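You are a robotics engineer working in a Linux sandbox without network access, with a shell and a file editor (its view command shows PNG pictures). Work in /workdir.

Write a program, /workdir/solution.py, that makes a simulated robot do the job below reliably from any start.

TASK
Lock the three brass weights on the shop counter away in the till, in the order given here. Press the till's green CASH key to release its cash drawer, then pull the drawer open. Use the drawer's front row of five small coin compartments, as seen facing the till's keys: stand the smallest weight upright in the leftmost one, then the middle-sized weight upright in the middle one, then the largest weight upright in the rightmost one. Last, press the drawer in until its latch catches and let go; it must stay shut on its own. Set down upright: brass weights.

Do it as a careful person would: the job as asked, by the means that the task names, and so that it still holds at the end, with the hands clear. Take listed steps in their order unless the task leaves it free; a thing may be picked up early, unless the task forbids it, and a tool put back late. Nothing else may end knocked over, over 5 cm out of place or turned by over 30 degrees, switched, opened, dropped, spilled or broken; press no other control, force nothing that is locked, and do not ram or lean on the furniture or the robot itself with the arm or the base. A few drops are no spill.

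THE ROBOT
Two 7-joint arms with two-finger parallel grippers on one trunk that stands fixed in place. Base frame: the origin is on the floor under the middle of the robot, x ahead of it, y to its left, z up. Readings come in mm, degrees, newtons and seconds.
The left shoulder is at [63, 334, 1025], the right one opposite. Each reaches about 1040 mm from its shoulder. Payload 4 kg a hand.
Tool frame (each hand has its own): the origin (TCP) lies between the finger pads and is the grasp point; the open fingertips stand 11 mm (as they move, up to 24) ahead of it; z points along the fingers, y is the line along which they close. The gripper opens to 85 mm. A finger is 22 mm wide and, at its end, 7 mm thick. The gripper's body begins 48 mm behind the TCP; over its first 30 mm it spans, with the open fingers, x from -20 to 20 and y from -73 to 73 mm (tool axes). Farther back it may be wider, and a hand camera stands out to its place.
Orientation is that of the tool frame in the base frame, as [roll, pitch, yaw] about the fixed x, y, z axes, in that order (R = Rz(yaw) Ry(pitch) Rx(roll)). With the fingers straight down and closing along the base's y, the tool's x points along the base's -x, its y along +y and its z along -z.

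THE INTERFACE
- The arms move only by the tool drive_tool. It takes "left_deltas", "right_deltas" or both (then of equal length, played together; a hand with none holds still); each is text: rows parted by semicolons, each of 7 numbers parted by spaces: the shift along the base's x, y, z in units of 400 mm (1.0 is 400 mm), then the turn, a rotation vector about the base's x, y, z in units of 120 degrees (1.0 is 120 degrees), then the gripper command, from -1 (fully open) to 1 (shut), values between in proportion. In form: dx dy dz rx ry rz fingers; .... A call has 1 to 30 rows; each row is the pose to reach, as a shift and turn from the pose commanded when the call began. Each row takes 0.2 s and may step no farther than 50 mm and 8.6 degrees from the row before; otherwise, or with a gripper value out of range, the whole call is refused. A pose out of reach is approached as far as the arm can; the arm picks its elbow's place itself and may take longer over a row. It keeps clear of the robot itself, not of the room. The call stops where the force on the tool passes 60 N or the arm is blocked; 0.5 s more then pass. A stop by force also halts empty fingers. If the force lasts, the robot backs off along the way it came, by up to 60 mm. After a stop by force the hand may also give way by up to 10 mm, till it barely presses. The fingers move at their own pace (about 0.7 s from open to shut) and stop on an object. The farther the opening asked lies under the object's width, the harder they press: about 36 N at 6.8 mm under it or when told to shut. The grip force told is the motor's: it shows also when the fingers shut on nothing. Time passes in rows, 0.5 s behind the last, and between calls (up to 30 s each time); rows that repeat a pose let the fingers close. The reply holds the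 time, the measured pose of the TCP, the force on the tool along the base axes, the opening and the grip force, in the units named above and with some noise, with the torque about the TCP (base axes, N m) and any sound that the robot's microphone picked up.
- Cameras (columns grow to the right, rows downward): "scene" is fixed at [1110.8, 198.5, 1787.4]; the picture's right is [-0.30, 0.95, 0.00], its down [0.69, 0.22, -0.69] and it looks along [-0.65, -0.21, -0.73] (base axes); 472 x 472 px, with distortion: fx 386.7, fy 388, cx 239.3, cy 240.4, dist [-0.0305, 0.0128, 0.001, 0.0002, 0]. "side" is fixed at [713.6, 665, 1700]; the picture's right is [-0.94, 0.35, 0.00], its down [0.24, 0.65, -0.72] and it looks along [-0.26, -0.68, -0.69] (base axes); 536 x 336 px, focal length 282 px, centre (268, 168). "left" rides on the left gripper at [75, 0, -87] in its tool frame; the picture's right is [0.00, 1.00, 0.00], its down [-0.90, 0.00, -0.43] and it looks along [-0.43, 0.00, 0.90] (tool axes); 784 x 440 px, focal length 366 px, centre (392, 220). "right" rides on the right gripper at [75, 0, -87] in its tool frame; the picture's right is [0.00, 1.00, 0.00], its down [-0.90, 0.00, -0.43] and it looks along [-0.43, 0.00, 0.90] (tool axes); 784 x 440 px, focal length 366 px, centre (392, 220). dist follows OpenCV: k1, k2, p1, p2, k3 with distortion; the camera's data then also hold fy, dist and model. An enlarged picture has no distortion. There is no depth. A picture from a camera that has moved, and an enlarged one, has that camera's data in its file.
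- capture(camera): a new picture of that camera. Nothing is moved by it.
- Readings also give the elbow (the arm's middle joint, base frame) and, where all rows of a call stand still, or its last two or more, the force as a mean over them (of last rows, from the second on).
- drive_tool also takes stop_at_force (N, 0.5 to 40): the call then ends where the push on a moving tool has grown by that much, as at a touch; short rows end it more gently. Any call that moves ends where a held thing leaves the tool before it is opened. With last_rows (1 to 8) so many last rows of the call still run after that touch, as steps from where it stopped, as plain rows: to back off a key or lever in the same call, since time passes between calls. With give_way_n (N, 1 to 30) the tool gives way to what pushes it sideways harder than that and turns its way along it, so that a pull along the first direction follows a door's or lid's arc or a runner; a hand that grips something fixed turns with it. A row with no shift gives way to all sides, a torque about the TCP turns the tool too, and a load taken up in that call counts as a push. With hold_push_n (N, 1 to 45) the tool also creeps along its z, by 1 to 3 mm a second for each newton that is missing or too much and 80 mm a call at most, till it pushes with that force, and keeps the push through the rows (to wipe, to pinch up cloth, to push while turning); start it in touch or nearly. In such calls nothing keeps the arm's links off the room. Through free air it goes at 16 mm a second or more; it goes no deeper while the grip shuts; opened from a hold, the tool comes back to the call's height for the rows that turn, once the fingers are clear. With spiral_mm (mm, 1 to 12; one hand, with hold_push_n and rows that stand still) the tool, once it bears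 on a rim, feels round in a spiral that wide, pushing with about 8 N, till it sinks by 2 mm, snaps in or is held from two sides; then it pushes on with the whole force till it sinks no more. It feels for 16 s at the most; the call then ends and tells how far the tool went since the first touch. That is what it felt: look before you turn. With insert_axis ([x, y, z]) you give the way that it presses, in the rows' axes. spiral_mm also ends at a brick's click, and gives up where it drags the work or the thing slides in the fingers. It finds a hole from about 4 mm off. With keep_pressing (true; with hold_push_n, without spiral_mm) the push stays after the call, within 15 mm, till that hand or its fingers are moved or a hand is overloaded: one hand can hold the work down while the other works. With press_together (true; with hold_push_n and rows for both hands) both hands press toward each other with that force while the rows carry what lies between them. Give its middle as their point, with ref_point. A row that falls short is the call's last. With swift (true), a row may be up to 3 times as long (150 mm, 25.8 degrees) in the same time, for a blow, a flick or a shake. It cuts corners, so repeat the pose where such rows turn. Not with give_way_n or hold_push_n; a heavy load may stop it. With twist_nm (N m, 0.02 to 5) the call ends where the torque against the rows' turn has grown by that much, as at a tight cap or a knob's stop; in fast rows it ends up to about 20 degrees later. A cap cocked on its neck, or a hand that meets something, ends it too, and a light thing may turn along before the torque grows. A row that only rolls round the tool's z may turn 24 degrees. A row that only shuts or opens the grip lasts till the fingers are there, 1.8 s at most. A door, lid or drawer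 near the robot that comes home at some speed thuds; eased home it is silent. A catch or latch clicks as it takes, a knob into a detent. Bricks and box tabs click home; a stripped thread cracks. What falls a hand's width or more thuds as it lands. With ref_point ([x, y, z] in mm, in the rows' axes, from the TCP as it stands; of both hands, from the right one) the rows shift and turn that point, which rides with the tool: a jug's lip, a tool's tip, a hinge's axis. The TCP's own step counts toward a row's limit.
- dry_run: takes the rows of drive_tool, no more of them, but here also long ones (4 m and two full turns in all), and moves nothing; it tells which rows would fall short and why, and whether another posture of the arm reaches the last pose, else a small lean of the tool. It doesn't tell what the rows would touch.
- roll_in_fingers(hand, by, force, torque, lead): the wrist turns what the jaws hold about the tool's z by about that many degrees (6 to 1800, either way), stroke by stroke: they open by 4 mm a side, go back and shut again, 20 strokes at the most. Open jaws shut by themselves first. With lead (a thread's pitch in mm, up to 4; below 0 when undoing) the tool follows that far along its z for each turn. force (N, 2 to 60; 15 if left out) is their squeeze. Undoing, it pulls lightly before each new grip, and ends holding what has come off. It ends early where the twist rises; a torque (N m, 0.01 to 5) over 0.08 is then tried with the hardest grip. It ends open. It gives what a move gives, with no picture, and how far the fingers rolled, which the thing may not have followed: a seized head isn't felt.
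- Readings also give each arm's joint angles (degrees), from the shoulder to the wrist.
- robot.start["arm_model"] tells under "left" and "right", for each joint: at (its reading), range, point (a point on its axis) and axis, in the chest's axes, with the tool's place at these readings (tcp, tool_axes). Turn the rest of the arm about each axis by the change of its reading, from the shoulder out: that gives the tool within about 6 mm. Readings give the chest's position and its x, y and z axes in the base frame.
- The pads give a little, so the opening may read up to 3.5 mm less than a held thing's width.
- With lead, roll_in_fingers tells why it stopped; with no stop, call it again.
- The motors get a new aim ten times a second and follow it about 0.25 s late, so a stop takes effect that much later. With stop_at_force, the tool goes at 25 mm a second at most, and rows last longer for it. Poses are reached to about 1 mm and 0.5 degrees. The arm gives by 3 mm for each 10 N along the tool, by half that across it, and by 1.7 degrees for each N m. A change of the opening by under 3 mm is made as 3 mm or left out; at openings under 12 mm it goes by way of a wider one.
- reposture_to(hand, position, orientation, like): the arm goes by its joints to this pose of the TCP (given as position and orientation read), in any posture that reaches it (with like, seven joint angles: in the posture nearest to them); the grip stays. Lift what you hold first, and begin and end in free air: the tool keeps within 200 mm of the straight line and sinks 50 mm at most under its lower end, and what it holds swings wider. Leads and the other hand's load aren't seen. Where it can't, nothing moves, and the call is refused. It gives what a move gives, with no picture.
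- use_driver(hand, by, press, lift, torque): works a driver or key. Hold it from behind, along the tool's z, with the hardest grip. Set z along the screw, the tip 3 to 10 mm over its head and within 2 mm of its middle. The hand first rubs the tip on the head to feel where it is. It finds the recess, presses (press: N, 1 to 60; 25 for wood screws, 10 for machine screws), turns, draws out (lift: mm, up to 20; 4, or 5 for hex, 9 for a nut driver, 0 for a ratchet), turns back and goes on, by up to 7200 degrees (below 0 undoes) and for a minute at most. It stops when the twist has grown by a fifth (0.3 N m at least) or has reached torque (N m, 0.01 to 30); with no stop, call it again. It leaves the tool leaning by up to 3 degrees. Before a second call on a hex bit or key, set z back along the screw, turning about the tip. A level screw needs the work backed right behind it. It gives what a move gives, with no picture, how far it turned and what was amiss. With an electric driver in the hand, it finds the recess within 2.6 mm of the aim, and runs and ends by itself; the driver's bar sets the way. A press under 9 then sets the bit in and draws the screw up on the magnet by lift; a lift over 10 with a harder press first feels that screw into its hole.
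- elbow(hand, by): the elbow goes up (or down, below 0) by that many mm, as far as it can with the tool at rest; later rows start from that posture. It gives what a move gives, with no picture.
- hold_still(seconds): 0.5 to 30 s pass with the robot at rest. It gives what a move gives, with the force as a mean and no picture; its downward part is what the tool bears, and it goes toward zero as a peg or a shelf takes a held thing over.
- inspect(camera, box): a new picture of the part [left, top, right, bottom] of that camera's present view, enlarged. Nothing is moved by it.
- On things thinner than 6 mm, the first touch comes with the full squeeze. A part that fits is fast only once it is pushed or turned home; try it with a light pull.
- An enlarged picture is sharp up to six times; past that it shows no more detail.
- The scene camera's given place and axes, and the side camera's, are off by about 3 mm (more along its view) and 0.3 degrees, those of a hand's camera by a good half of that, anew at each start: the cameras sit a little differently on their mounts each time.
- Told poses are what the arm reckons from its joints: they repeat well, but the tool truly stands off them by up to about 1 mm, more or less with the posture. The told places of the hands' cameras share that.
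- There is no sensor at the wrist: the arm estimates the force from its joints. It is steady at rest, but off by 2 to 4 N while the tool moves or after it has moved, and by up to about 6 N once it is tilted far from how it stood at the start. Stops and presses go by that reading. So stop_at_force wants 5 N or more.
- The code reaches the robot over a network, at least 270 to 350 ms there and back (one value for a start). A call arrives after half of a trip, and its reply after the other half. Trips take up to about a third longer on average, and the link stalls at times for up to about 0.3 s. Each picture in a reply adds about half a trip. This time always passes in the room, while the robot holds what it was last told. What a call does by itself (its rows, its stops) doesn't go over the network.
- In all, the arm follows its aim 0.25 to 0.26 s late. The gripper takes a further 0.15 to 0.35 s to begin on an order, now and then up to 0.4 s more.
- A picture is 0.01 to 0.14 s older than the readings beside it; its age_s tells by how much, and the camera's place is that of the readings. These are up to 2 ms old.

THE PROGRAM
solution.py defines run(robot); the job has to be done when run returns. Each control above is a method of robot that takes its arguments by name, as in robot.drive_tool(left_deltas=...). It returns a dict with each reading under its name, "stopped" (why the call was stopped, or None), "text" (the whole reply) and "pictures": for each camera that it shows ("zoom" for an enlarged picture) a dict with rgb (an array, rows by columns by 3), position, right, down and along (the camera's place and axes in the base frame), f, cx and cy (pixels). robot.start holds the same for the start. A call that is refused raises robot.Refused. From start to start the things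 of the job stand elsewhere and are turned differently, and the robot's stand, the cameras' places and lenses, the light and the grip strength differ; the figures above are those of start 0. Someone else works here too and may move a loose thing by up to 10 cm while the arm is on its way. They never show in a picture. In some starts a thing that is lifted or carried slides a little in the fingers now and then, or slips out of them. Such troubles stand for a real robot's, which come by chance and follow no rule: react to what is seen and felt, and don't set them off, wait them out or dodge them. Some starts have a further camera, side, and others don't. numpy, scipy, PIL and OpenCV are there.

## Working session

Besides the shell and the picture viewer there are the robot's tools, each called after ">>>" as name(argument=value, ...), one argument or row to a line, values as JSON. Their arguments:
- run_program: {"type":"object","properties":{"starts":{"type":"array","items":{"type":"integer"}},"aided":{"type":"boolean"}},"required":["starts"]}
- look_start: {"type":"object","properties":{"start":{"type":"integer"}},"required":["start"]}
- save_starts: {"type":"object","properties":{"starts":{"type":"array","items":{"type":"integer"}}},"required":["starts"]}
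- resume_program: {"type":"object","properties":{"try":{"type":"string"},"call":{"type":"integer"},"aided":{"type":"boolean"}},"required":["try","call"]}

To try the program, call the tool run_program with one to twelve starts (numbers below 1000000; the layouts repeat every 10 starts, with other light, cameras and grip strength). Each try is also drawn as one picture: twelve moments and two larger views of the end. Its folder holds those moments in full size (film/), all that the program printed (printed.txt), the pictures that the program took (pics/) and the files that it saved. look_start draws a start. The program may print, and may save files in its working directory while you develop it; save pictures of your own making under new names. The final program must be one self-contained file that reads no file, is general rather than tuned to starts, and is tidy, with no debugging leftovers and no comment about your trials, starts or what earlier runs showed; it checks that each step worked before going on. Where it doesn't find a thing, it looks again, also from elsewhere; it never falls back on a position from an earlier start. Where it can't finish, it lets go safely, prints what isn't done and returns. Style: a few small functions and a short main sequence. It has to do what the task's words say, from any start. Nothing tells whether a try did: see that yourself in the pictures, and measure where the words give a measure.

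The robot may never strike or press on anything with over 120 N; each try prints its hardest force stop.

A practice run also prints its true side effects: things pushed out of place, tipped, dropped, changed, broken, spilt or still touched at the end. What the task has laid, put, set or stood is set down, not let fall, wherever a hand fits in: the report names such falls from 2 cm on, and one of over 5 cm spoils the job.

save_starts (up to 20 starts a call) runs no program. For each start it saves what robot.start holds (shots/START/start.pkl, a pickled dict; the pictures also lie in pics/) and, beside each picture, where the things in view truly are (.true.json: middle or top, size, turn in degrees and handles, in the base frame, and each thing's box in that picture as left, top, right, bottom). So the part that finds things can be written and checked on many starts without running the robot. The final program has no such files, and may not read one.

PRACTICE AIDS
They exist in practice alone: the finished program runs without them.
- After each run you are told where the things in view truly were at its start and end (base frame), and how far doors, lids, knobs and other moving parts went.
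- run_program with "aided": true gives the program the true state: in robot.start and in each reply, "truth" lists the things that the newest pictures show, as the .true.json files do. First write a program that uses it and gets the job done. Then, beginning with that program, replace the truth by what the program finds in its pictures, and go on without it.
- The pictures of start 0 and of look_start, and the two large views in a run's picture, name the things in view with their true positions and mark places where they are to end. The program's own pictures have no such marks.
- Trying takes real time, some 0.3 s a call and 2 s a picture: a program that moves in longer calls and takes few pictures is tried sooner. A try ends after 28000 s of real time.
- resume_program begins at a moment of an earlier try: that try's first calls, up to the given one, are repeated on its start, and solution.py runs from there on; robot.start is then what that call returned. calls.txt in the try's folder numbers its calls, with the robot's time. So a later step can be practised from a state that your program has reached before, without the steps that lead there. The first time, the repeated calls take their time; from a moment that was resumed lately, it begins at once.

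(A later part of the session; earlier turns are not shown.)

>>> run_program(
  starts=[0,5,7,9],
  aided=true,
)

```text
start 0: the program ran to its end; ended at 1333 s after 507 calls; force stops 0; side effects: weight tipped; weight on the floor; weight was dropped, not set down; picture: runs/013_start0/film.png
truly, at the start (base frame, mm): till cash key middle [667.0, -289.0, 1034.0], slid to -0.0 (shut 0.0, open 2.0); till cash drawer middle [715.0, -170.0, 916.0], slid to 0.0 (shut 0.0, open 300.0); small brass weight middle [670.0, 69.0, 897.0], turned 90.0 degrees; left till coin slot top [632.0, -45.0, 903.0], turned -90.0 degrees; middle brass weight middle [650.0, 359.0, 902.0], turned 90.0 degrees; large brass weight middle [650.0, 269.0, 910.0], turned 90.0 degrees; right till coin slot top [632.0, -295.0, 903.0], turned -90.0 degrees
truly, at the end (base frame, mm): till cash key middle [667.0, -289.0, 1034.0], slid to -0.0 (shut 0.0, open 2.0); till cash drawer middle [715.0, -170.0, 916.0], slid to -0.0 (shut 0.0, open 300.0); small brass weight middle [636.0, -45.0, 920.0], turned 54.0 degrees; middle brass weight middle [675.0, 66.0, 895.0], turned 0.0 degrees; large brass weight middle [469.0, -43.0, 30.0], turned -103.0 degrees; till one key middle [690.0, -145.0, 1041.0], slid to -0.0 (shut 0.0, open 2.0); till five key middle [713.0, -169.0, 1048.0], slid to -0.0 (shut 0.0, open 2.0); till void key middle [736.0, -289.0, 1056.0], slid to -0.0 (shut 0.0, open 2.0)
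truly, parts that move: till cash key slides from 0 (shut) to 2 (open) mm: -0 at the start, -0 to 2 on the way, -0 at the end; till cash drawer slides from 0 (shut) to 300 (open) mm: 0 at the start, 0 to 221.6 on the way, -0 at the end; till five key slides from 0 (shut) to 2 (open) mm: -0 at the start, -0 to -0 on the way, -0 at the end; till one key slides from 0 (shut) to 2 (open) mm: -0 at the start, -0 to -0 on the way, -0 at the end; till void key slides from 0 (shut) to 2 (open) mm: -0 at the start, -0 to -0 on the way, -0 at the end; shop counter fourth drawer slides from 0 (shut) to 340 (open) mm: 0 at the start, 0 to 0 on the way, 0 at the end; shop counter third drawer slides from 0 (shut) to 340 (open) mm: 0 at the start, 0 to 0 on the way, 0 at the end; next customer button slides from 0 (shut) to 4 (open) mm: -0 at the start, -0 to -0 on the way, -0 at the end
Not done: the middle weight does not stand in its compartment.
Not done: the large weight does not stand in its compartment.

start 5: the program ran to its end; ended at 1104 s after 400 calls; force stops 0; side effects: none; picture: runs/013_start5/film.png
truly, at the start (base frame, mm): till cash key middle [667.0, -289.0, 1034.0], slid to -0.0 (shut 0.0, open 2.0); till cash drawer middle [715.0, -170.0, 916.0], slid to 0.0 (shut 0.0, open 300.0); small brass weight middle [670.0, 162.0, 897.0], turned 90.0 degrees; left till coin slot top [632.0, -45.0, 903.0], turned -90.0 degrees; middle brass weight middle [650.0, 452.0, 902.0], turned 90.0 degrees; large brass weight middle [650.0, 362.0, 910.0], turned 90.0 degrees; right till coin slot top [632.0, -295.0, 903.0], turned -90.0 degrees
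truly, at the end (base frame, mm): till cash key middle [667.0, -289.0, 1034.0], slid to -0.0 (shut 0.0, open 2.0); till cash drawer middle [715.0, -170.0, 916.0], slid to -0.0 (shut 0.0, open 300.0); small brass weight middle [638.0, -44.0, 920.0], turned 33.0 degrees; middle brass weight middle [641.0, -170.0, 925.0], turned 103.0 degrees; large brass weight middle [633.0, -294.0, 933.0], turned 66.0 degrees; till one key middle [690.0, -145.0, 1041.0], slid to -0.0 (shut 0.0, open 2.0); till five key middle [713.0, -169.0, 1048.0], slid to -0.0 (shut 0.0, open 2.0); till void key middle [736.0, -289.0, 1056.0], slid to -0.0 (shut 0.0, open 2.0)
truly, parts that move: till cash key slides from 0 (shut) to 2 (open) mm: -0 at the start, -0 to 1.4 on the way, -0 at the end; till cash drawer slides from 0 (shut) to 300 (open) mm: 0 at the start, 0 to 217.4 on the way, -0 at the end; till five key slides from 0 (shut) to 2 (open) mm: -0 at the start, -0 to -0 on the way, -0 at the end; till one key slides from 0 (shut) to 2 (open) mm: -0 at the start, -0 to -0 on the way, -0 at the end; till void key slides from 0 (shut) to 2 (open) mm: -0 at the start, -0 to -0 on the way, -0 at the end; shop counter fourth drawer slides from 0 (shut) to 340 (open) mm: 0 at the start, 0 to 0 on the way, 0 at the end; shop counter third drawer slides from 0 (shut) to 340 (open) mm: 0 at the start, 0 to 0 on the way, 0 at the end

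start 7: the program ran to its end; ended at 1478 s after 519 calls; force stops 1, the hardest at 60 N; side effects: none; picture: runs/013_start7/film.png
truly, at the start (base frame, mm): till cash key middle [617.0, -289.0, 1034.0], slid to -0.0 (shut 0.0, open 2.0); till cash drawer middle [665.0, -170.0, 916.0], slid to 0.0 (shut 0.0, open 300.0); small brass weight middle [620.0, 238.0, 897.0], turned 90.0 degrees; middle brass weight middle [600.0, 528.0, 902.0], turned 90.0 degrees; large brass weight middle [600.0, 438.0, 910.0], turned 90.0 degrees
truly, at the end (base frame, mm): till cash key middle [617.0, -289.0, 1034.0], slid to -0.0 (shut 0.0, open 2.0); till cash drawer middle [665.0, -170.0, 916.0], slid to -0.0 (shut 0.0, open 300.0); small brass weight middle [588.0, -44.0, 920.0], turned -167.0 degrees; middle brass weight middle [584.0, -168.0, 925.0], turned 77.0 degrees; large brass weight middle [598.0, -293.0, 933.0], turned 125.0 degrees; till one key middle [640.0, -145.0, 1041.0], slid to -0.0 (shut 0.0, open 2.0); till five key middle [663.0, -169.0, 1048.0], slid to -0.0 (shut 0.0, open 2.0); till void key middle [686.0, -289.0, 1056.0], slid to -0.0 (shut 0.0, open 2.0)
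truly, parts that move: till cash key slides from 0 (shut) to 2 (open) mm: -0 at the start, -0 to 1.5 on the way, -0 at the end; till cash drawer slides from 0 (shut) to 300 (open) mm: 0 at the start, 0 to 240.3 on the way, -0 at the end; till five key slides from 0 (shut) to 2 (open) mm: -0 at the start, -0 to -0 on the way, -0 at the end; till one key slides from 0 (shut) to 2 (open) mm: -0 at the start, -0 to -0 on the way, -0 at the end; till void key slides from 0 (shut) to 2 (open) mm: -0 at the start, -0 to -0 on the way, -0 at the end; shop counter fourth drawer slides from 0 (shut) to 340 (open) mm: 0 at the start, 0 to 0 on the way, 0 at the end; shop counter third drawer slides from 0 (shut) to 340 (open) mm: 0 at the start, 0 to 0 on the way, 0 at the end

start 9: the program ran to its end; ended at 674 s after 242 calls; force stops 0; side effects: none; picture: runs/013_start9/film.png
truly, at the start (base frame, mm): till cash key middle [617.0, -389.0, 1034.0], slid to -0.0 (shut 0.0, open 2.0); till cash drawer middle [665.0, -270.0, 916.0], slid to 0.0 (shut 0.0, open 300.0); small brass weight middle [620.0, 105.0, 897.0], turned 90.0 degrees; middle brass weight middle [600.0, 395.0, 902.0], turned 90.0 degrees; large brass weight middle [600.0, 305.0, 910.0], turned 90.0 degrees; rubber stamp middle [590.0, 205.0, 919.0], turned 90.0 degrees; order card middle [670.0, 495.0, 881.0], turned -90.0 degrees
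truly, at the end (base frame, mm): till cash key middle [617.0, -389.0, 1034.0], slid to -0.0 (shut 0.0, open 2.0); till cash drawer middle [665.0, -270.0, 916.0], slid to -0.0 (shut 0.0, open 300.0); small brass weight middle [585.0, -144.0, 920.0], turned 73.0 degrees; middle brass weight middle [586.0, -269.0, 925.0], turned -48.0 degrees; large brass weight middle [581.0, -394.0, 933.0], turned 158.0 degrees; till one key middle [640.0, -245.0, 1041.0], slid to -0.0 (shut 0.0, open 2.0); till five key middle [663.0, -269.0, 1048.0], slid to -0.0 (shut 0.0, open 2.0); till void key middle [686.0, -389.0, 1056.0], slid to -0.0 (shut 0.0, open 2.0)
truly, parts that move: till cash key slides from 0 (shut) to 2 (open) mm: -0 at the start, -0 to 2 on the way, -0 at the end; till cash drawer slides from 0 (shut) to 300 (open) mm: 0 at the start, 0 to 220.4 on the way, -0 at the end; till one key slides from 0 (shut) to 2 (open) mm: -0 at the start, -0 to -0 on the way, -0 at the end; till five key slides from 0 (shut) to 2 (open) mm: -0 at the start, -0 to -0 on the way, -0 at the end; till void key slides from 0 (shut) to 2 (open) mm: -0 at the start, -0 to -0 on the way, -0 at the end; shop counter fourth drawer slides from 0 (shut) to 340 (open) mm: 0 at the start, 0 to 0 on the way, 0 at the end; shop counter third drawer slides from 0 (shut) to 340 (open) mm: 0 at the start, 0 to 0 on the way, 0 at the end
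```

```bash
cd /workdir && python3 brief.py 013 | grep -v "no plan there is no room" | uniq -c | cut -c6-170 | head -150
```

```text
 1 == runs/013_start0
 1   TILLERR [-1.   1.3  2.5]
 2   look sml
 1   PLAN small w 25 g 49 [123, 242, 37] 12 -> [-131, 128, 60] 12
 1   DROP small 20 25 [-96.3 106.4 117. ]
 1    ! left 22 [ 664.6   62.9 1020.1] gap 16.4 0.0 F [-3.2, ['stopped in row 6 (left hand): the held thing left the tool; the commanded pose is now the measured one
 1   look sml
 1   PLAN small w 25 g 49 [123, 242, 37] 12 -> [-131, 128, 60] 12
 2   look sml
 1   PLAN middle w 31 g 55 [104, 529, 37] 0 -> [-127, 0, 60] 0
 1   DROP middle 16 38 [129.7 250.9 106.4]
 1   look sml middle[171, 253, 16] lean 90/90 err [-0.8, 1.6, 3.0]
 1   PLAN middle w 31 g 55 [164, 254, 30] 20 -> [120, 247, 30] 20
 1   look sml middle[119, 239, 16] lean 90/90 err [-1.1, 1.3, 3.0]
 1   look sml middle[119, 240, 16] lean 90/90 err [-0.8, 1.7, 3.0]
 1   PLAN middle w 31 g 55 [119, 247, 30] 20 -> [120, 247, 30] 20
 1   look sml middle[120, 240, 16] lean 90/90 err [-0.6, 1.6, 3.0]
 1   look sml middle[120, 240, 16] lean 90/90 err [-0.6, 2.1, 3.0]
 1   PLAN middle w 31 g 55 [120, 247, 30] 20 -> [120, 247, 30] 20
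 1   look sml middle[119, 240, 16] lean 90/90 err [-0.9, 1.7, 3.0]
 1   look sml middle[119, 240, 16] lean 90/90 err [-1.6, 1.7, 3.0]
 1   PLAN middle w 31 g 55 [118, 247, 30] 20 -> [120, 247, 30] 20
 1   look sml middle[119, 239, 16] lean 90/90 err [-1.1, 0.8, 3.0]
 1   look sml middle[119, 238, 16] lean 90/90 err [-0.8, 0.3, 3.0]
 1   PLAN middle w 31 g 55 [119, 245, 30] 20 -> [130, 247, 30] 20
 1   look sml middle[129, 240, 16] lean 90/90 err [-0.8, 0.8, 3.0]
 1   look sml middle[129, 240, 16] lean 90/90 err [-1.2, 0.8, 3.0]
 1   PLAN middle w 31 g 55 [129, 247, 30] 20 -> [130, 247, 30] 20
 1   look sml middle[130, 240, 16] lean 90/90 err [-0.4, 0.8, 3.0]
 1   look sml middle[129, 240, 16] lean 90/90 err [-0.8, 0.7, 3.0]
 1   PLAN middle w 31 g 55 [129, 241, 30] 20 -> [130, 241, 30] 20
 1   look sml middle[129, 240, 16] lean 90/90 err [-1.2, 1.3, 3.0]
 1   look sml middle[129, 240, 16] lean 90/90 err [-1.1, 1.3, 3.0]
 1   PLAN middle w 31 g 55 [129, 246, 30] 20 -> [130, 247, 30] 20
 1   look sml middle[130, 240, 16] lean 90/90 err [-0.5, 1.6, 3.0]
 1   look sml middle[130, 239, 16] lean 90/90 err [-0.5, 1.1, 3.0]
 1   PLAN middle w 31 g 55 [130, 246, 30] 20 -> [130, 247, 30] 20
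 1   look sml middle[128, 241, 16] lean 90/90 err [-1.8, 1.6, 3.0]
 1   look sml middle[129, 241, 16] lean 90/90 err [-0.9, 1.5, 3.0]
 1   look sml middle[129, 241, 16] lean 90/90 err [-0.7, 2.2, 3.0]
 1   PLAN large w 42 g 66 [103, 445, 50] 22 -> [-133, -120, 73] 22
 1   DROP large 17 36 [ 82.3 161.3 219.1]
 1    ! left 19 [ 611.6  -26.7 1098.9] gap 50.4 0.1 F [-2.1, ['heard: thud, thud']
 1    ! left 6 [ 611.1  -27.1 1158.9] gap 33.2 0.1 F [-1.2,  ['left hand out of reach, approached as far as the arm can: row 5 (row 5: joint 4 at its end (1 is at th
 3   look sm
 1   look sm middle[130, 241, 16] lean 90/90 err [-0.5, 2.1, 3.0]
 8   look sm
 1   look sm middle[129, 241, 16] lean 90/90 err [-0.8, 1.4, 3.0]
 1   look sm middle[130, 241, 16] lean 90/90 err [-0.6, 1.4, 3.0]
 1   look sm middle[130, 241, 16] lean 90/90 err [-0.5, 1.7, 3.0]
 1   look sm middle[130, 240, 16] lean 90/90 err [-0.7, 1.2, 3.0]
 1   printed: Not done: the middle weight does not stand in its compartment.
 1 Not done: the large weight does not stand in its compartment.
 1 == runs/013_start5
 1   TILLERR [ 0.6 -1.1 -0.1]
 1   look sl large[104, 530, 24] lean 0/0 err [2.5, -3.0, -0.6]
 1   look sml middle[104, 621, 17] lean 0/0 err [2.6, -2.6, -0.4]
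 1   look sml large[105, 530, 24] lean 0/0 err [2.5, -2.9, -0.6]
 1   PLAN small w 25 g 49 [124, 331, 33] 0 -> [-128, 125, 56] 0
 1   DROP small 16 28 [ 32.  113.7 185.7]
 1    ! left 18 [ 562.2  -65.  1051.7] gap 33.3 0.1 F [2.4,  ['heard: thud']
 1   look sml small[-54, 127, 35] lean 90/90 err [0.4, -1.4, 0.2]
 1   PLAN small w 25 g 29 [-50, 121, 51] 0 -> [120, 322, 28] 0
 1   there [ 1.5 -1.5] 0.7927552883365915
 1   look sml small[120, 330, 12] lean 90/90 err [1.0, -1.9, 0.2] large[105, 529, 24] lean 0/0 err [2.6, -4.0, -0.6]
 1   look sml small[121, 330, 12] lean 90/90 err [1.2, -2.1, 0.2] large[104, 530, 24] lean 0/0 err [2.2, -2.9, -0.6]
 1   PLAN small w 25 g 49 [121, 331, 28] 0 -> [110, 281, 28] 0
 1   look sml small[111, 281, 12] lean 90/90 err [0.0, -1.9, 0.2]
 1   look sml small[111, 281, 12] lean 90/90 err [0.2, -2.3, 0.2]
 1   PLAN small w 35 g 59 [107, 277, 28] 15 -> [110, 276, 28] 0
 1   there [1.1 2.4] 0.7654915224040005
 1   look sml small[106, 280, 12] lean 90/90 err [0.1, -1.6, 0.2]
 1   look sml small[107, 280, 12] lean 90/90 err [0.8, -1.6, 0.2]
 1   PLAN small w 35 g 59 [102, 277, 28] 15 -> [110, 276, 28] 0
 1   there [1.  2.2] 0.7833444620968542
 1    ! left 8 [657.  105.1 948.9] gap 25.2 0.1 F [1.8, -0.6 ['stopped in row 8 (left hand): the held thing left the tool; the commanded pose is now the measured one
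 1   look sml small[92, 279, 12] lean 90/90 err [0.2, -1.6, 0.2]
 1   PLAN small w 25 g 49 [92, 280, 28] 0 -> [120, 331, 28] 0
 1   look sml small[120, 329, 12] lean 90/90 err [0.7, -1.8, 0.2] large[105, 529, 24] lean 0/0 err [2.6, -4.1, -0.6]
 1   look sml small[121, 329, 12] lean 90/90 err [1.0, -1.8, 0.2]
 1   PLAN small w 25 g 49 [121, 330, 28] 0 -> [121, 330, 28] 0
 1   look sml small[122, 330, 12] lean 90/90 err [2.3, -1.9, 0.2] large[105, 531, 24] lean 0/0 err [2.7, -2.6, -0.6]
 1   look sml small[124, 328, 12] lean 90/90 err [3.8, -3.0, 0.2] large[104, 528, 24] lean 0/0 err [2.4, -4.9, -0.6]
 1   PLAN small w 25 g 39 [107, 329, 27] 42 -> [124, 234, 30] 48
 1   there [-3.3 -0.4] 0.7883256413591732
 1    ! left 26 [667.3  83.2 952.9] gap 15.9 0.1 F [-0.1, -1 ['stopped in row 21 (left hand): the held thing left the tool; the commanded pose is now the measured on
 1   look sml
 1   PLAN small w 25 g 49 [127, 254, 37] 12 -> [-128, 128, 60] 12
 1   look sml small[-126, 124, 37] lean 0/0 err [0.5, -3.0, 0.2]
 1   look sml
 1   PLAN middle w 31 g 55 [104, 621, 37] 0 -> [-124, 0, 60] 0
 1   DROP middle 17 40 [129.9 277.4  73.1]
 1   look sml
 1   PLAN middle w 31 g 55 [132, 305, 37] 0 -> [-124, 0, 60] 0
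 1   look sml small[-125, 123, 37] lean 0/0 err [1.6, -3.6, 0.2] middle[-122, -2, 40] lean 0/0 err [1.0, -2.6, -0.4]
 1   look sml large[104, 531, 24] lean 0/0 err [2.2, -2.7, -0.6]
 1   PLAN large w 42 g 66 [103, 536, 50] 22 -> [-130, -120, 73] 22
 1   DROP large 35 41 [-77.5 -63.3 129.7]
 1   look sml middle[-122, -2, 40] lean 0/0 err [0.9, -3.0, -0.4] large[-56, -44, 47] lean 0/0 err [-0.2, -2.9, -0.6]
 1   PLAN large w 24 g 48 [-56, -44, 94] 0 -> [-132, -125, 94] 0
 1   look sml
 1   printed: 
 1 == runs/013_start7
 1   TILLERR [-0.8  0.3  2.1]
 1   look s
 2   look sml
 1   PLAN small w 25 g 49 [124, 408, 33] 0 -> [-130, 125, 56] 0
 1   DROP small 28 33 [-92.2 101.1 113.1]
 1   look sml small[-62, 107, 35] lean 90/90 err [-0.8, -0.3, 2.4]
 1   PLAN small w 25 g 33 [-63, 107, 51] 0 -> [110, 341, 28] 0
 1   look sml small[-61, 106, 35] lean 90/90 err [-0.2, -0.7, 2.4]
 1   PLAN small w 25 g 29 [-62, 107, 51] 0 -> [110, 339, 28] 0
 1   look sml small[-61, 106, 35] lean 90/90 err [0.3, -0.7, 2.4]
 1   PLAN small w 25 g 29 [-62, 107, 51] 0 -> [120, 401, 28] 0
 1   look sml small[121, 401, 12] lean 90/90 err [0.2, -0.4, 2.4]
 1   look sml small[120, 401, 12] lean 90/90 err [0.1, -0.3, 2.4]
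 1   PLAN small w 25 g 49 [121, 389, 27] 42 -> [97, 333, 26] 48
 1   look sml
 1   PLAN small w 25 g 49 [112, 339, 33] 0 -> [-130, 125, 56] 0
 2   look sml
 1   PLAN middle w 31 g 55 [104, 697, 37] 0 -> [-126, 0, 60] 0
 1   DROP middle 34 44 [  0.4  99.  147.4]
 1    ! left 19 [ 485.6  -79.7 1007.6] gap 39.5 0.1 F [0.9,  ['heard: thud']
 1   look sml
 1   PLAN middle w 17 g 31 [-3, 108, 81] 22 -> [-135, 6, 81] 22
 1   there [21.8 23.8] 0.0
 1   look sml
 1   PLAN middle w 31 g 45 [-63, 128, 65] 0 -> [-130, 0, 65] 0
 1   look sml
 1   PLAN middle w 17 g 25 [-63, 129, 82] 0 -> [-134, 0, 82] 0
 2   look sml
 1   PLAN large w 42 g 66 [101, 607, 50] 12 -> [-130, -122, 74] 12
 1   DROP large 29 46 [ 19.3 123.  202.1]
 1    ! left 19 [ 503.5  -53.7 1063.1] gap 50.4 0.1 F [0.9,  ['heard: thud']
 1   look sml large[-25, 106, 44] lean 90/90 err [1.0, -1.3, 3.1]
 1   PLAN large w 42 g 66 [-23, 106, 58] 0 -> [122, 322, 35] 0
 1   look sml large[-26, 100, 44] lean 90/90 err [1.1, -0.6, 3.1] OUT 218.7/224.0
 1   PLAN large w 42 g 66 [-24, 100, 58] 0 -> [122, 320, 35] 0
 1   there [-2.5  0. ] 0.7776486675309523
 1    ! left 21 [487.2 -72.8 947.9] gap 43.9 40.1 F [0.9, -1 ['stops so far: 1', 'stopped in row 7 (left hand): the arm was blocked (hand on something outside); the 
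 1    ! left 7 [468.2 -72.3 949. ] gap 43.9 39.4 F [3.0, -3. ['stops so far: 2', 'stopped in row 7 (left hand): the arm was blocked (hand on something outside); the 
 1    ! left 5 [465.7 -72.8 950.5] gap 43.9 40.1 F [1.9, -1. ['stops so far: 3', 'stopped in row 4 (left hand): the arm was blocked (hand on something outside); the 
 1   landed [-4.8 -2.4  8.9] True
 1   look sml large[-33, 105, 44] lean 90/90 err [-0.1, -1.2, 3.1] OUT 218.7/230.5
 1   look sml middle[-41, 107, 53] lean 67/0 err [99.1, 105.7, 11.6] large[-33, 105, 44] lean 90/90 err [0.2, -1.2, 3.1] OUT 218.7/230.5
 1   PLAN large w 42 g 66 [-31, 105, 58] 0 -> [122, 322, 35] 0
 1    ! left 23 [483.4 -72.5 946.6] gap 45.2 39.1 F [0.6, -0 ['stops so far: 4', 'stopped in row 8 (left hand): the arm was blocked (hand on something outside); the 
 1   look sl large[-32, 99, 44] lean 90/90 err [1.3, -0.4, 2.1] OUT 218.7/229.6
 1   look sl large[-32, 100, 44] lean 90/90 err [0.6, -0.2, 2.1] OUT 218.7/229.6
 1   look sl large[-32, 100, 44] lean 90/90 err [1.1, 0.1, 2.1] OUT 218.7/229.6
```

```bash
cd /workdir && python3 brief.py 013_start7 013_start9 | grep -v "no plan there is no room" | uniq -c | cut -c6-150 | tail -n +47 | grep -v "look s[ml]* *$" | head -50; grep -A9 "^PLAN small" runs/013_start7/log.txt | sed -n 12,32p | grep -v "^PIC\|^chosen" | cut -c1-200
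```

```text
 1   look sl large[-32, 100, 44] lean 90/90 err [0.6, -0.2, 2.1] OUT 218.7/229.6
 1   look sl large[-32, 100, 44] lean 90/90 err [1.1, 0.1, 2.1] OUT 218.7/229.6
 1   look sl large[-33, 100, 44] lean 90/90 err [0.4, 0.0, 2.1] OUT 218.7/229.6
 1   look sl OUT 218.7/229.6
 1   look sml OUT 218.7/229.6
 1   look sml large[-32, 100, 44] lean 90/90 err [1.1, -0.1, 2.1] OUT 218.7/229.6
 1   PLAN large w 42 g 66 [-30, 100, 58] 0 -> [122, 320, 35] 0
 1    ! left 21 [485.7 -71.9 944. ] gap 43.9 39.5 F [1.8, -1 ['stops so far: 5', 'stopped in row 7 (left hand): the arm was blocked (hand on some
 1    ! left 7 [461.6 -72.  944.9] gap 43.9 40.1 F [0.2, 0.2 ['stops so far: 6', 'stopped in row 7 (left hand): the arm was blocked (hand on some
 1    ! left 5 [458.2 -72.6 946.2] gap 44.5 40.0 F [0.9, 0.6 ['stops so far: 7', 'stopped in row 4 (left hand): the arm was blocked (hand on some
 1   landed [-3.8 -2.2  4.7] True
 1   look sml large[-39, 100, 44] lean 90/90 err [0.4, 0.3, 2.1] OUT 218.7/235.3
 1   look sml middle[-47, 99, 50] lean 68/0 err [96.8, 98.1, 8.3] large[-38, 99, 44] lean 90/90 err [0.5, -0.4, 2.1] OUT 218.7/235.3
 1   PLAN large w 42 g 50 [-49, 99, 58] 42 -> [110, 310, 34] 48
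 1    ! right 7 [605.1 138.9 926.6] gap 40.8 32.4 F [-0.4, 0 ['stops so far: 8, the hardest at 60 N', 'stopped in row 4 (right hand): the force o
 1   landed [-1.5 -1.6 10.8] True
 1    ! right 1 [604.9 139.7 928.1] gap 49.7 0.0 F [0.6, 0.5 ['stops so far: 8, the hardest at 60 N']
 1    ! right 2 [604.8 139.8 927.9] gap 49.7 0.1 F [0.5, 0.5 ['stops so far: 8, the hardest at 60 N']
 1    ! right 6 [ 604.4  139.9 1002.5] gap 49.7 0.0 F [-0.4, ['stops so far: 8, the hardest at 60 N']
 1    ! right 6 [ 544.5  139.9 1112.8] gap 49.7 0.1 F [1.4,  ['stops so far: 8, the hardest at 60 N']
 1    ! right 1 [ 370.6 -108.3 1159.6] gap 85.3 0.1 F [2.1,  ['stops so far: 8, the hardest at 60 N']
 1    ! right 2 [ 370.6 -108.3 1159.6] gap 85.3 0.0 F [2.1,  ['stops so far: 8, the hardest at 60 N']
 1    ! right 2 [ 369.8 -109.  1160.9] gap 85.3 0.1 F [1.6,  ['stops so far: 8, the hardest at 60 N']
 1    ! right 5 [ 419.3  -32.7 1159.1] gap 85.3 0.1 F [0.5,  ['stops so far: 8, the hardest at 60 N']
 1   look s OUT 218.7/237.8
 1    ! right 4 [ 397.7 -118.4 1089.9] gap 85.3 0.1 F [-0.2, ['stops so far: 8, the hardest at 60 N']
 1    ! right 4 [ 445.   -41.7 1091.1] gap 85.3 0.1 F [1.6,  ['stops so far: 8, the hardest at 60 N']
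 1   look s OUT 218.7/237.8
 1    ! right 4 [ 385.5  -42.1 1112.1] gap 85.3 0.0 F [1.9,  ['stops so far: 8, the hardest at 60 N']
 1    ! right 4 [ 321.4 -118.3 1097.2] gap 85.3 0.1 F [-1.3, ['stops so far: 8, the hardest at 60 N']
 1    ! right 4 [ 366.7  -41.5 1098.4] gap 85.3 0.1 F [1.1,  ['stops so far: 8, the hardest at 60 N']
 1   look sm OUT 218.7/237.8
 1    ! right 4 [ 307.   -41.9 1112.9] gap 85.3 0.1 F [1.8,  ['stops so far: 8, the hardest at 60 N']
 1    ! right 4 [ 552.2  147.5 1080.3] gap 85.3 0.0 F [-0.2, ['stops so far: 8, the hardest at 60 N']
 1    ! right 4 [ 600.6   72.8 1081.1] gap 85.3 0.0 F [0.9,  ['stops so far: 8, the hardest at 60 N']
 1   look sml OUT 218.7/237.8
 1    ! right 4 [ 540.8   72.4 1111.6] gap 85.3 0.0 F [1.7,  ['stops so far: 8, the hardest at 60 N']
 1   PLAN large w 42 g 66 [123, 327, 50] 22 -> [-134, -130, 73] 22
 1    ! right 1 [ 559.4  156.8 1112.1] gap 66.3 0.0 F [-0.7, ['stops so far: 8, the hardest at 60 N']
 1    ! right 2 [ 559.4  156.8 1112. ] gap 66.3 0.0 F [-0.7, ['stops so far: 8, the hardest at 60 N']
 1    ! right 5 [ 619.7  157.1 1026.5] gap 66.3 0.0 F [0.6,  ['stops so far: 8, the hardest at 60 N']
 1    ! right 13 [619.7 157.1 931.7] gap 66.3 0.0 F [0.8, -0 ['stops so far: 8, the hardest at 60 N']
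 1    ! right 1 [619.3 157.1 932.2] gap 41.6 35.4 F [0.8, -0 ['stops so far: 8, the hardest at 60 N']
 1    ! right 2 [619.3 157.1 932.2] gap 41.6 35.5 F [0.8, -0 ['stops so far: 8, the hardest at 60 N']
 1    ! right 30 [ 365.3 -293.  1015.8] gap 41.1 35.5 F [0.9 ['stops so far: 8, the hardest at 60 N']
 1    ! right 1 [ 361.6 -299.9 1016. ] gap 41.1 35.7 F [0.0, ['stops so far: 8, the hardest at 60 N']
 1    ! right 16 [ 362.2 -299.7  964.7] gap 41.1 35.5 F [-0. ['stops so far: 8, the hardest at 60 N', 'stopped in row 13 (right hand): the force 
 1    ! right 5 [ 362.2 -299.9  964.4] gap 41.1 35.3 F [0.0, ['stops so far: 8, the hardest at 60 N', 'stopped in row 3 (right hand): the force o
 1   landed [ 0.3 -0.1  9.6] True
 1    ! right 1 [ 361.8 -299.5  964.4] gap 48.9 0.1 F [-2.4, ['stops so far: 8, the hardest at 60 N']
PLAN small cost 0.0 w 25 gap 33 pick [-63.  107.1  51.3] tilt 0 x [ 0.9 -0.4  0. ] z [ 0.  0. -1.] put [110.  341.3  28.3] tilt 0 x [ 0. -1.  0.] z [ 0.  0. -1.]
  drive left 1 [ 372.6  -62.3 1111.8] gap 32.8 0.0 F [1.5, -0.6, 0.7] 265.3 []
  drive left 2 [ 372.6  -62.3 1111.8] gap 32.8 0.1 F [1.4, -0.6, 0.7] 266.5 []
  drive left 5 [ 433.8  -62.3 1028.2] gap 32.8 0.1 F [-1.1, -1.0, 1.2] 268.4 []
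  drive left 13 [432.9 -62.8 962.9] gap 32.5 0.0 F [0.8, -2.1, 2.3] 272.4 ['stopped in row 11 (left hand): the force on the tool changed by as much as was asked; the commanded pose now l']
  drive left 6 [ 432.4  -62.8 1038.1] gap 32.8 0.0 F [0.0, 0.1, -0.6] 274.6 []
  drive left 5 [ 372.5  -62.3 1112.1] gap 32.8 0.0 F [1.9, -0.2, 0.1] 279.2 []
  repose left [ 325.3   53.1 1112.4] [ 34.9  -4.6  -1.6 103.1 -13.3  62.7  58.6] [ 37.2  -4.7   0.7 103.2 -13.2  62.7  58.6] None 284.6
  drive left 1 [ 325.3   53.1 1112.3] gap 85.3 0.0 F [0.1, -1.6, 1.8] 286.7 []
--
PLAN small cost 0.0 w 25 gap 29 pick [-62.5 106.7  51.3] tilt 0 x [-0.9  0.4  0. ] z [ 0.  0. -1.] put [110.  338.7  28.3] tilt 0 x [ 0. -1.  0.] z [ 0.  0. -1.]
  drive left 1 [ 373.   -62.7 1112.2] gap 28.3 0.0 F [0.7, -1.6, 0.5] 310.5 []
  drive left 2 [ 373.   -62.7 1112.2] gap 28.3 0.1 F [0.6, -1.7, 0.5] 311.8 []
  drive left 5 [ 433.7  -62.8 1028.1] gap 28.3 0.1 F [0.1, 0.1, 2.1] 313.8 []
  drive left 13 [433.9 -62.2 941.1] gap 28.3 0.1 F [0.1, -0.1, 2.4] 318.8 ['stopped in row 13 (left hand): the force on the tool changed by as much as was asked; the commanded pose now l']
  drive left 6 [ 433.5  -63.6 1016.6] gap 28.3 0.1 F [-0.8, -1.3, -1.2] 320.9 []
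  drive left 5 [ 373.3  -63.2 1112.3] gap 28.3 0.0 F [2.3, -0.8, -0.8] 325.5 []
  repose left [ 374.4  -22.9 1111.8] [ 32.9  16.4  -1.6  79.2 -21.7  79.8  57.5] [ 33.3  16.5  -0.8  79.1 -22.2  80.1  58. ] None 331.1
  drive left 1 [ 374.3  -22.9 1111.8] gap 84.8 0.0 F [-1.1, -1.8, 0.4] 332.8 []
```

```bash
cd /workdir; ls; wc -l src/*.py; cat build.sh; cat src/head.py src/dev.py src/geometry.py src/ground.py
```

```text
brief.py
build.sh
devlib.py
fake.py
geo.py
lib.py
mont.py
my
old
pics
runs
short.py
shots
solution.py
src
start0
summ.py
t_col.py
t_fit.py
t_grasp.py
t_map.py
t_replay.py
t_set.py
  215 src/arms.py
  323 src/carry.py
   31 src/dev.py
  112 src/drawer.py
   25 src/drop.py
   62 src/geometry.py
  105 src/ground.py
   48 src/head.py
  118 src/looking.py
   27 src/main.py
  108 src/see_till.py
  281 src/see_weights.py
 1455 total
#!/bin/bash
cd /workdir/src && cat head.py dev.py geometry.py ground.py arms.py see_till.py see_weights.py looking.py drawer.py carry.py main.py $@ > ../solution.py
"""Lock three brass weights away in the till: open its drawer, stand them in their compartments, shut it."""
import functools
import itertools
from dataclasses import dataclass

import cv2
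import numpy as np
from scipy import ndimage, sparse, spatial
from scipy.spatial.transform import Rotation

# The till's measures (mm). Its frame lies on the counter under the middle of the pull's front
# edge, with x into the till, y to the left of someone facing the keys, and z up.
# A box is given by its ranges in x, y and z.
CASH_KEY = np.array([121.0, -119.0, 155.5])
KEY_SLOPE, KEY_PITCH = 17.5, 24.0
KEYPAD_MIDDLE = np.array([155.3, -47.0, 166.3])
PULL_GRIP_Z = 60.0
PANEL_X, PANEL_TOP = 31.0, 86.0
SLOT_X, SLOT_PITCH, SLOT_FLOOR = 85.0, 62.5, 23.0
BAY_X, BAY_PITCH = 190.0, 77.5
DRAWER_OUT = 220.0
COUNTER = [(45, 700), (-1500, 1500), (-900, 0)]
TILL_BODY = [[(37, 440), (-179, 179), (0, 102)], [(260, 430), (-167, 167), (0, 230)], [(330, 430), (-167, 0), (0, 370)],
             *[[(x, 430), (-167, 167), (0, 138 + 0.35 * (x - 57))] for x in range(57, 260, 25)]]
DRAWER = [[(26, 400), (-165, 165), (0, SLOT_FLOOR)], [(0, 26), (-80, 80), (0, 72)],
          [(26, 36), (-170, 170), (0, PANEL_TOP)], [(36, 41), (-165, 165), (0, 70)],
          [(36, 400), (155, 165), (0, 70)], [(36, 400), (-165, -155), (0, 70)],
          [(128.5, 131.5), (-155, 155), (0, 66)],
          *[[(41, 129), (k * SLOT_PITCH - 1.3, k * SLOT_PITCH + 1.3), (0, 60)] for k in (-1.5, -0.5, 0.5, 1.5)],
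          *[[(131, 400), (k * BAY_PITCH - 1.3, k * BAY_PITCH + 1.3), (0, 60)] for k in (-1, 0, 1)]]

# The robot's post, head and platform, in the base frame.
TRUNK = [[(-110, -40), (-35, 35), (0, 1450)], [(-140, 110), (-130, 130), (1430, 1650)],
         [(-130, 180), (-470, 470), (0, 740)]]

# The weights in the order of the job: name, diameter, and coin compartment counted from the left.
WEIGHTS = [("small", 25.1, 0), ("middle", 31.6, 2), ("large", 42.9, 4)]
# A weight's body, neck and knob: from, to and radius, as shares of its diameter.
WEIGHT_SHAPE = [(0.0, 0.955, 0.49), (0.955, 1.2, 0.17), (1.2, 1.375, 0.275)]
WEIGHT_LENGTH, WEIGHT_MIDDLE = 1.375, 0.55

FREE_AIR = 230.0  # height over the counter from which an arm may swing round
RELEASE = 7.0  # by how much the fingers open to let go
KEYPAD_MATCH = 0.6  # the least correlation that counts as the keypad
UNSEEN_HEIGHT = 85.0  # how tall a thing is feared where the counter has not been seen
MOST_TRIES = 16  # for each weight


import os, time
TRUTH = {}
def log(*a):
    np.set_printoptions(precision=1, suppress=True, linewidth=250)
    with open('log.txt', 'a') as f: print(*a, file=f)
def log_drive(arm, n):
    r = arm.reading
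    log('  drive', arm.hand, n, arm.position, 'gap', arm.gap, r[arm.hand + '_finger_force'], 'F', r[arm.hand + '_contact_force'], r['time'],
        [l[:110] for l in r['text'].split('\n') if l.strip() and not l.startswith(('left_', 'right_', 'chest', 'time')) and 'joints allow' not in l])
def log_picture(r, arm):
    for t in r.get('truth', []): TRUTH[t['name']] = t
    names = sorted(f for f in os.listdir('pics') if f.endswith('png')) if os.path.isdir('pics') else []
    log('PIC', names[-1] if names else None, arm.gap, arm.mount.round(2).tolist(),
        [(t['name'][:6], t['centre'], t.get('tilt'), t.get('yaw'), t.get('now')) for t in r.get('truth', []) if 'brass' in t['name'] or 'cash drawer' in t['name']])
    return r
def log_look(rig, spot):
    out = []
    d = TRUTH.get('till cash drawer')
    if d and not TRUTH.get('_e'):
        TRUTH['_e'] = 1; log('TILLERR', -rig.till.local(np.r_[(np.array(d['handles'][0]) - np.array(d['axis']) * d['now'])[:2], 880]))
    for w in rig.weights:
        t = TRUTH.get(w.name + ' brass weight')
        if w.seen:
            out.append(f"{w.name} at {rig.till.local(w.middle)} lean {np.degrees(np.arccos(w.axis[2])):.0f}" + (f" ERR {w.middle + w.axis * w.size * .1375 - t['centre']} true {t['tilt']}" if t else ''))
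    log('LOOK', rig.till.local(spot), 'out', round(rig.till.out, 1), TRUTH.get('till cash drawer', {}).get('now'), *out)
    cv2.imwrite(f"map_{len([f for f in os.listdir('.') if f.startswith('map_')]):02d}.png", np.clip(np.maximum(rig.ground.things, rig.ground.fixed) * 2 + 20 + 20 * rig.ground.known, 0, 255).astype('u1')[-200::-2, :600:-2])
def log_plan(rig, w, grasp, gap, pick, put):
    R = turn('z', rig.till.heading).T
    d = lambda p: (rig.till.local(p[0]), 'tilt', round(np.degrees(np.arccos(min(1, -p[1][2, 2])))), 'x', R @ p[1][:, 0], 'z', R @ p[1][:, 2])
    log('PLAN', w.name, 'cost', round(grasp.cost, 1), 'w', round(grasp.width), 'gap', round(gap), 'pick', *d(pick), 'put', *d(put))

# ---------------------------------------------------------------- geometry

UP = np.array([0.0, 0.0, 1.0])


class Unfinished(Exception):
    """A step could not be done."""


class OutOfReach(Unfinished):
    """No arm can make a move."""


def turn(axis, degrees):
    return Rotation.from_euler(axis, degrees, degrees=True).as_matrix()


def aim(heading, tilt, roll):
    """Axes with z pointing down, swung by tilt toward the heading, then rolled about z."""
    return turn("z", heading) @ turn("y", -tilt) @ np.diag([1.0, -1.0, -1.0]) @ turn("z", roll)


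def tip_length(gap):
    """How far the fingertips stand ahead of the TCP at this opening."""
    return np.sqrt(57.15 ** 2 - (gap / 2 - 5.5) ** 2) - 32.7


def box_distance(points, box):
    low, high = np.array(box, float).T
    outside = np.maximum(low - points, points - high)
    return np.linalg.norm(np.maximum(outside, 0), axis=-1) + np.minimum(outside.max(-1), 0)


class Till:
    """The till's frame, and how far its drawer is out."""

    def __init__(self, origin, heading):
        self.origin, self.heading = np.array(origin, float), heading
        self.out = 0.0

    def world(self, points):
        return np.asarray(points, float) @ turn("z", self.heading).T + self.origin

    def local(self, points):
        return (np.asarray(points, float) - self.origin) @ turn("z", self.heading)

    def aim(self, heading, tilt, roll):
        return aim(self.heading + heading, tilt, roll)

    def slot(self, index):
        """Middle of a coin compartment's floor, counted from the left."""
        return self.world([SLOT_X - self.out, SLOT_PITCH * (2 - index), SLOT_FLOOR])

    def in_drawer(self, point):
        x, y, _ = self.local(point)
        return PANEL_X - self.out < x < PANEL_X + 10 and abs(y) < 165

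    def distance(self, points):
        """Distance to the till with its drawer and to the counter."""
        drawer = [(26 - self.out, 40), (-168, 168), (0, PANEL_TOP)]
        local = self.local(points)
        return np.min([box_distance(local, box) for box in [COUNTER, drawer] + TILL_BODY], axis=0)

# ---------------------------------------------------------------- what stands around

def frame_along(axis):
    """Axes whose z is the given direction and whose y is level."""
    return turn("z", np.degrees(np.arctan2(axis[1], axis[0]))) @ turn("y", np.degrees(np.arccos(np.clip(axis[2], -1, 1))))


@dataclass(eq=False)
class Weight:
    name: str
    size: float
    slot: int
    middle: np.ndarray = None
    axis: np.ndarray = None
    home: np.ndarray = None
    seen: bool = False
    set_down: bool = False
    tries: int = 0

    def surface(self):
        """Points on it, from its middle, in its own axes."""
        around = np.exp(2j * np.pi * np.arange(20) / 20)
        rings = [np.c_[share * radius * around.real, share * radius * around.imag, np.full(20, height - WEIGHT_MIDDLE)]
                 for low, high, radius in WEIGHT_SHAPE for height in np.linspace(low, high, int(8 * (high - low)) + 2)
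                 for share in ((0.3, 0.65, 1) if height in (low, high) else (1,))]
        return self.size * np.concatenate(rings)

    def points(self):
        return self.middle + self.surface() @ frame_along(self.axis).T


def hand_points(gap, length):
    """Points on the fingers (open to gap, length ahead of the TCP), body, wrist and camera, in tool axes."""
    points = []
    for back in [0, 6, 15, 25] + list(range(35, 72, 3)):
        thick = np.interp(back, [0, 35, 39, 44, 49, 56, 64, 72], [7.5, 8, 10, 19, 26, 28.5, 31, 34])
        wide = np.interp(back, [35, 44, 70], [11, 14, 20])
        for across, side, share in itertools.product(np.linspace(-1, 1, 5), (-1, 1), (1,) if back else (0, 1)):
            points.append([across * wide, side * (gap / 2 + share * thick), length - back])
    points += [[x, y * (gap / 2 + 34), -z] for x in (-20, 20) for y in np.linspace(-1, 1, 9) for z in (48, 78)]
    for angle, back in itertools.product(np.radians(range(0, 360, 20)), (80, 110, 150, 200, 260)):
        points.append([44 * np.cos(angle), 44 * np.sin(angle), -back])
    points += [[x, y, z] for x in (50, 75, 96) for y in (-25, 0, 25) for z in (-70, -105)]
    return np.array(points)


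class Ground:
    """Heights of the counter, the till and the things about, on a millimetre grid in the till's frame."""

    CORNER, SHAPE, VOID = np.array([-330, -1000]), (900, 2000), -300.0
    MARGINS = (1, 3, 6, 10)

    def __init__(self, till):
        self.till, self.things = till, np.full(self.SHAPE, self.VOID, np.float32)
        self.known = np.zeros(self.SHAPE, bool)
        self.update([])

    def cells(self, points):
        index = np.round(self.till.local(points)[..., :2]).astype(int) - self.CORNER
        return tuple(np.moveaxis(np.clip(index, 0, np.array(self.SHAPE) - 1), -1, 0))

    def places(self, step):
        """Every so manyth place of the grid, at the counter's height."""
        x, y = np.mgrid[0:self.SHAPE[0]:step, 0:self.SHAPE[1]:step] + self.CORNER[:, None, None]
        return self.till.world(np.stack([x, y, 0 * x], -1))

    def stamp(self, points, spread):
        """A layer that holds the highest of the points at each place."""
        layer = np.full(self.SHAPE, self.VOID, np.float32)
        np.maximum.at(layer, self.cells(points), points[:, 2] - self.till.origin[2])
        return widen(layer, spread)

    def update(self, weights):
        """Build the layers anew, for the drawer's place and with these weights standing about."""
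        self.fixed = np.full(self.SHAPE, self.VOID, np.float32)
        for box in [COUNTER, *TILL_BODY, *(np.array(DRAWER) - [[self.till.out], [0], [0]])]:
            low, high = np.maximum(np.round(np.array(box)[:2].T - self.CORNER).astype(int), 0)
            part = self.fixed[low[0]:high[0] + 1, low[1]:high[1] + 1]
            np.maximum(part, box[2][1], out=part)
        self.widened_till = widen(self.fixed, 4)
        self.top = np.max([self.fixed, self.things] + [self.stamp(w.points(), 3) for w in weights if w.seen], axis=0)
        self.widened = {margin: widen(self.top, margin) for margin in self.MARGINS}
        self.feared = np.where((self.fixed == 0) & ~self.known, np.maximum(self.top, UNSEEN_HEIGHT), self.top)

    def forget(self, points, spread):
        self.things[self.stamp(points, spread) > self.VOID] = self.VOID

    def height(self, points, layer):
        """How far the points are above a layer."""
        return points[..., 2] - self.till.origin[2] - layer[self.cells(points)]

    def room(self, positions, rotations, gap, length):
        """The widest of the margins that the hand keeps at each of these poses; 0 where it collides."""
        tool = hand_points(gap, length)
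        points = positions[:, None] + tool @ rotations.mT
        cells, heights = self.cells(points), points[..., 2] - self.till.origin[2]
        room = np.zeros(len(positions))
        for margin, layer in self.widened.items():
            room[(heights - layer[cells] > np.minimum(margin + 0.5, 1.5 + (length - tool[:, 2]) / 5)).all(1)] = margin
        return room


def widen(layer, margin):
    return cv2.dilate(layer, np.ones((2 * margin + 1, 2 * margin + 1), np.uint8))
```

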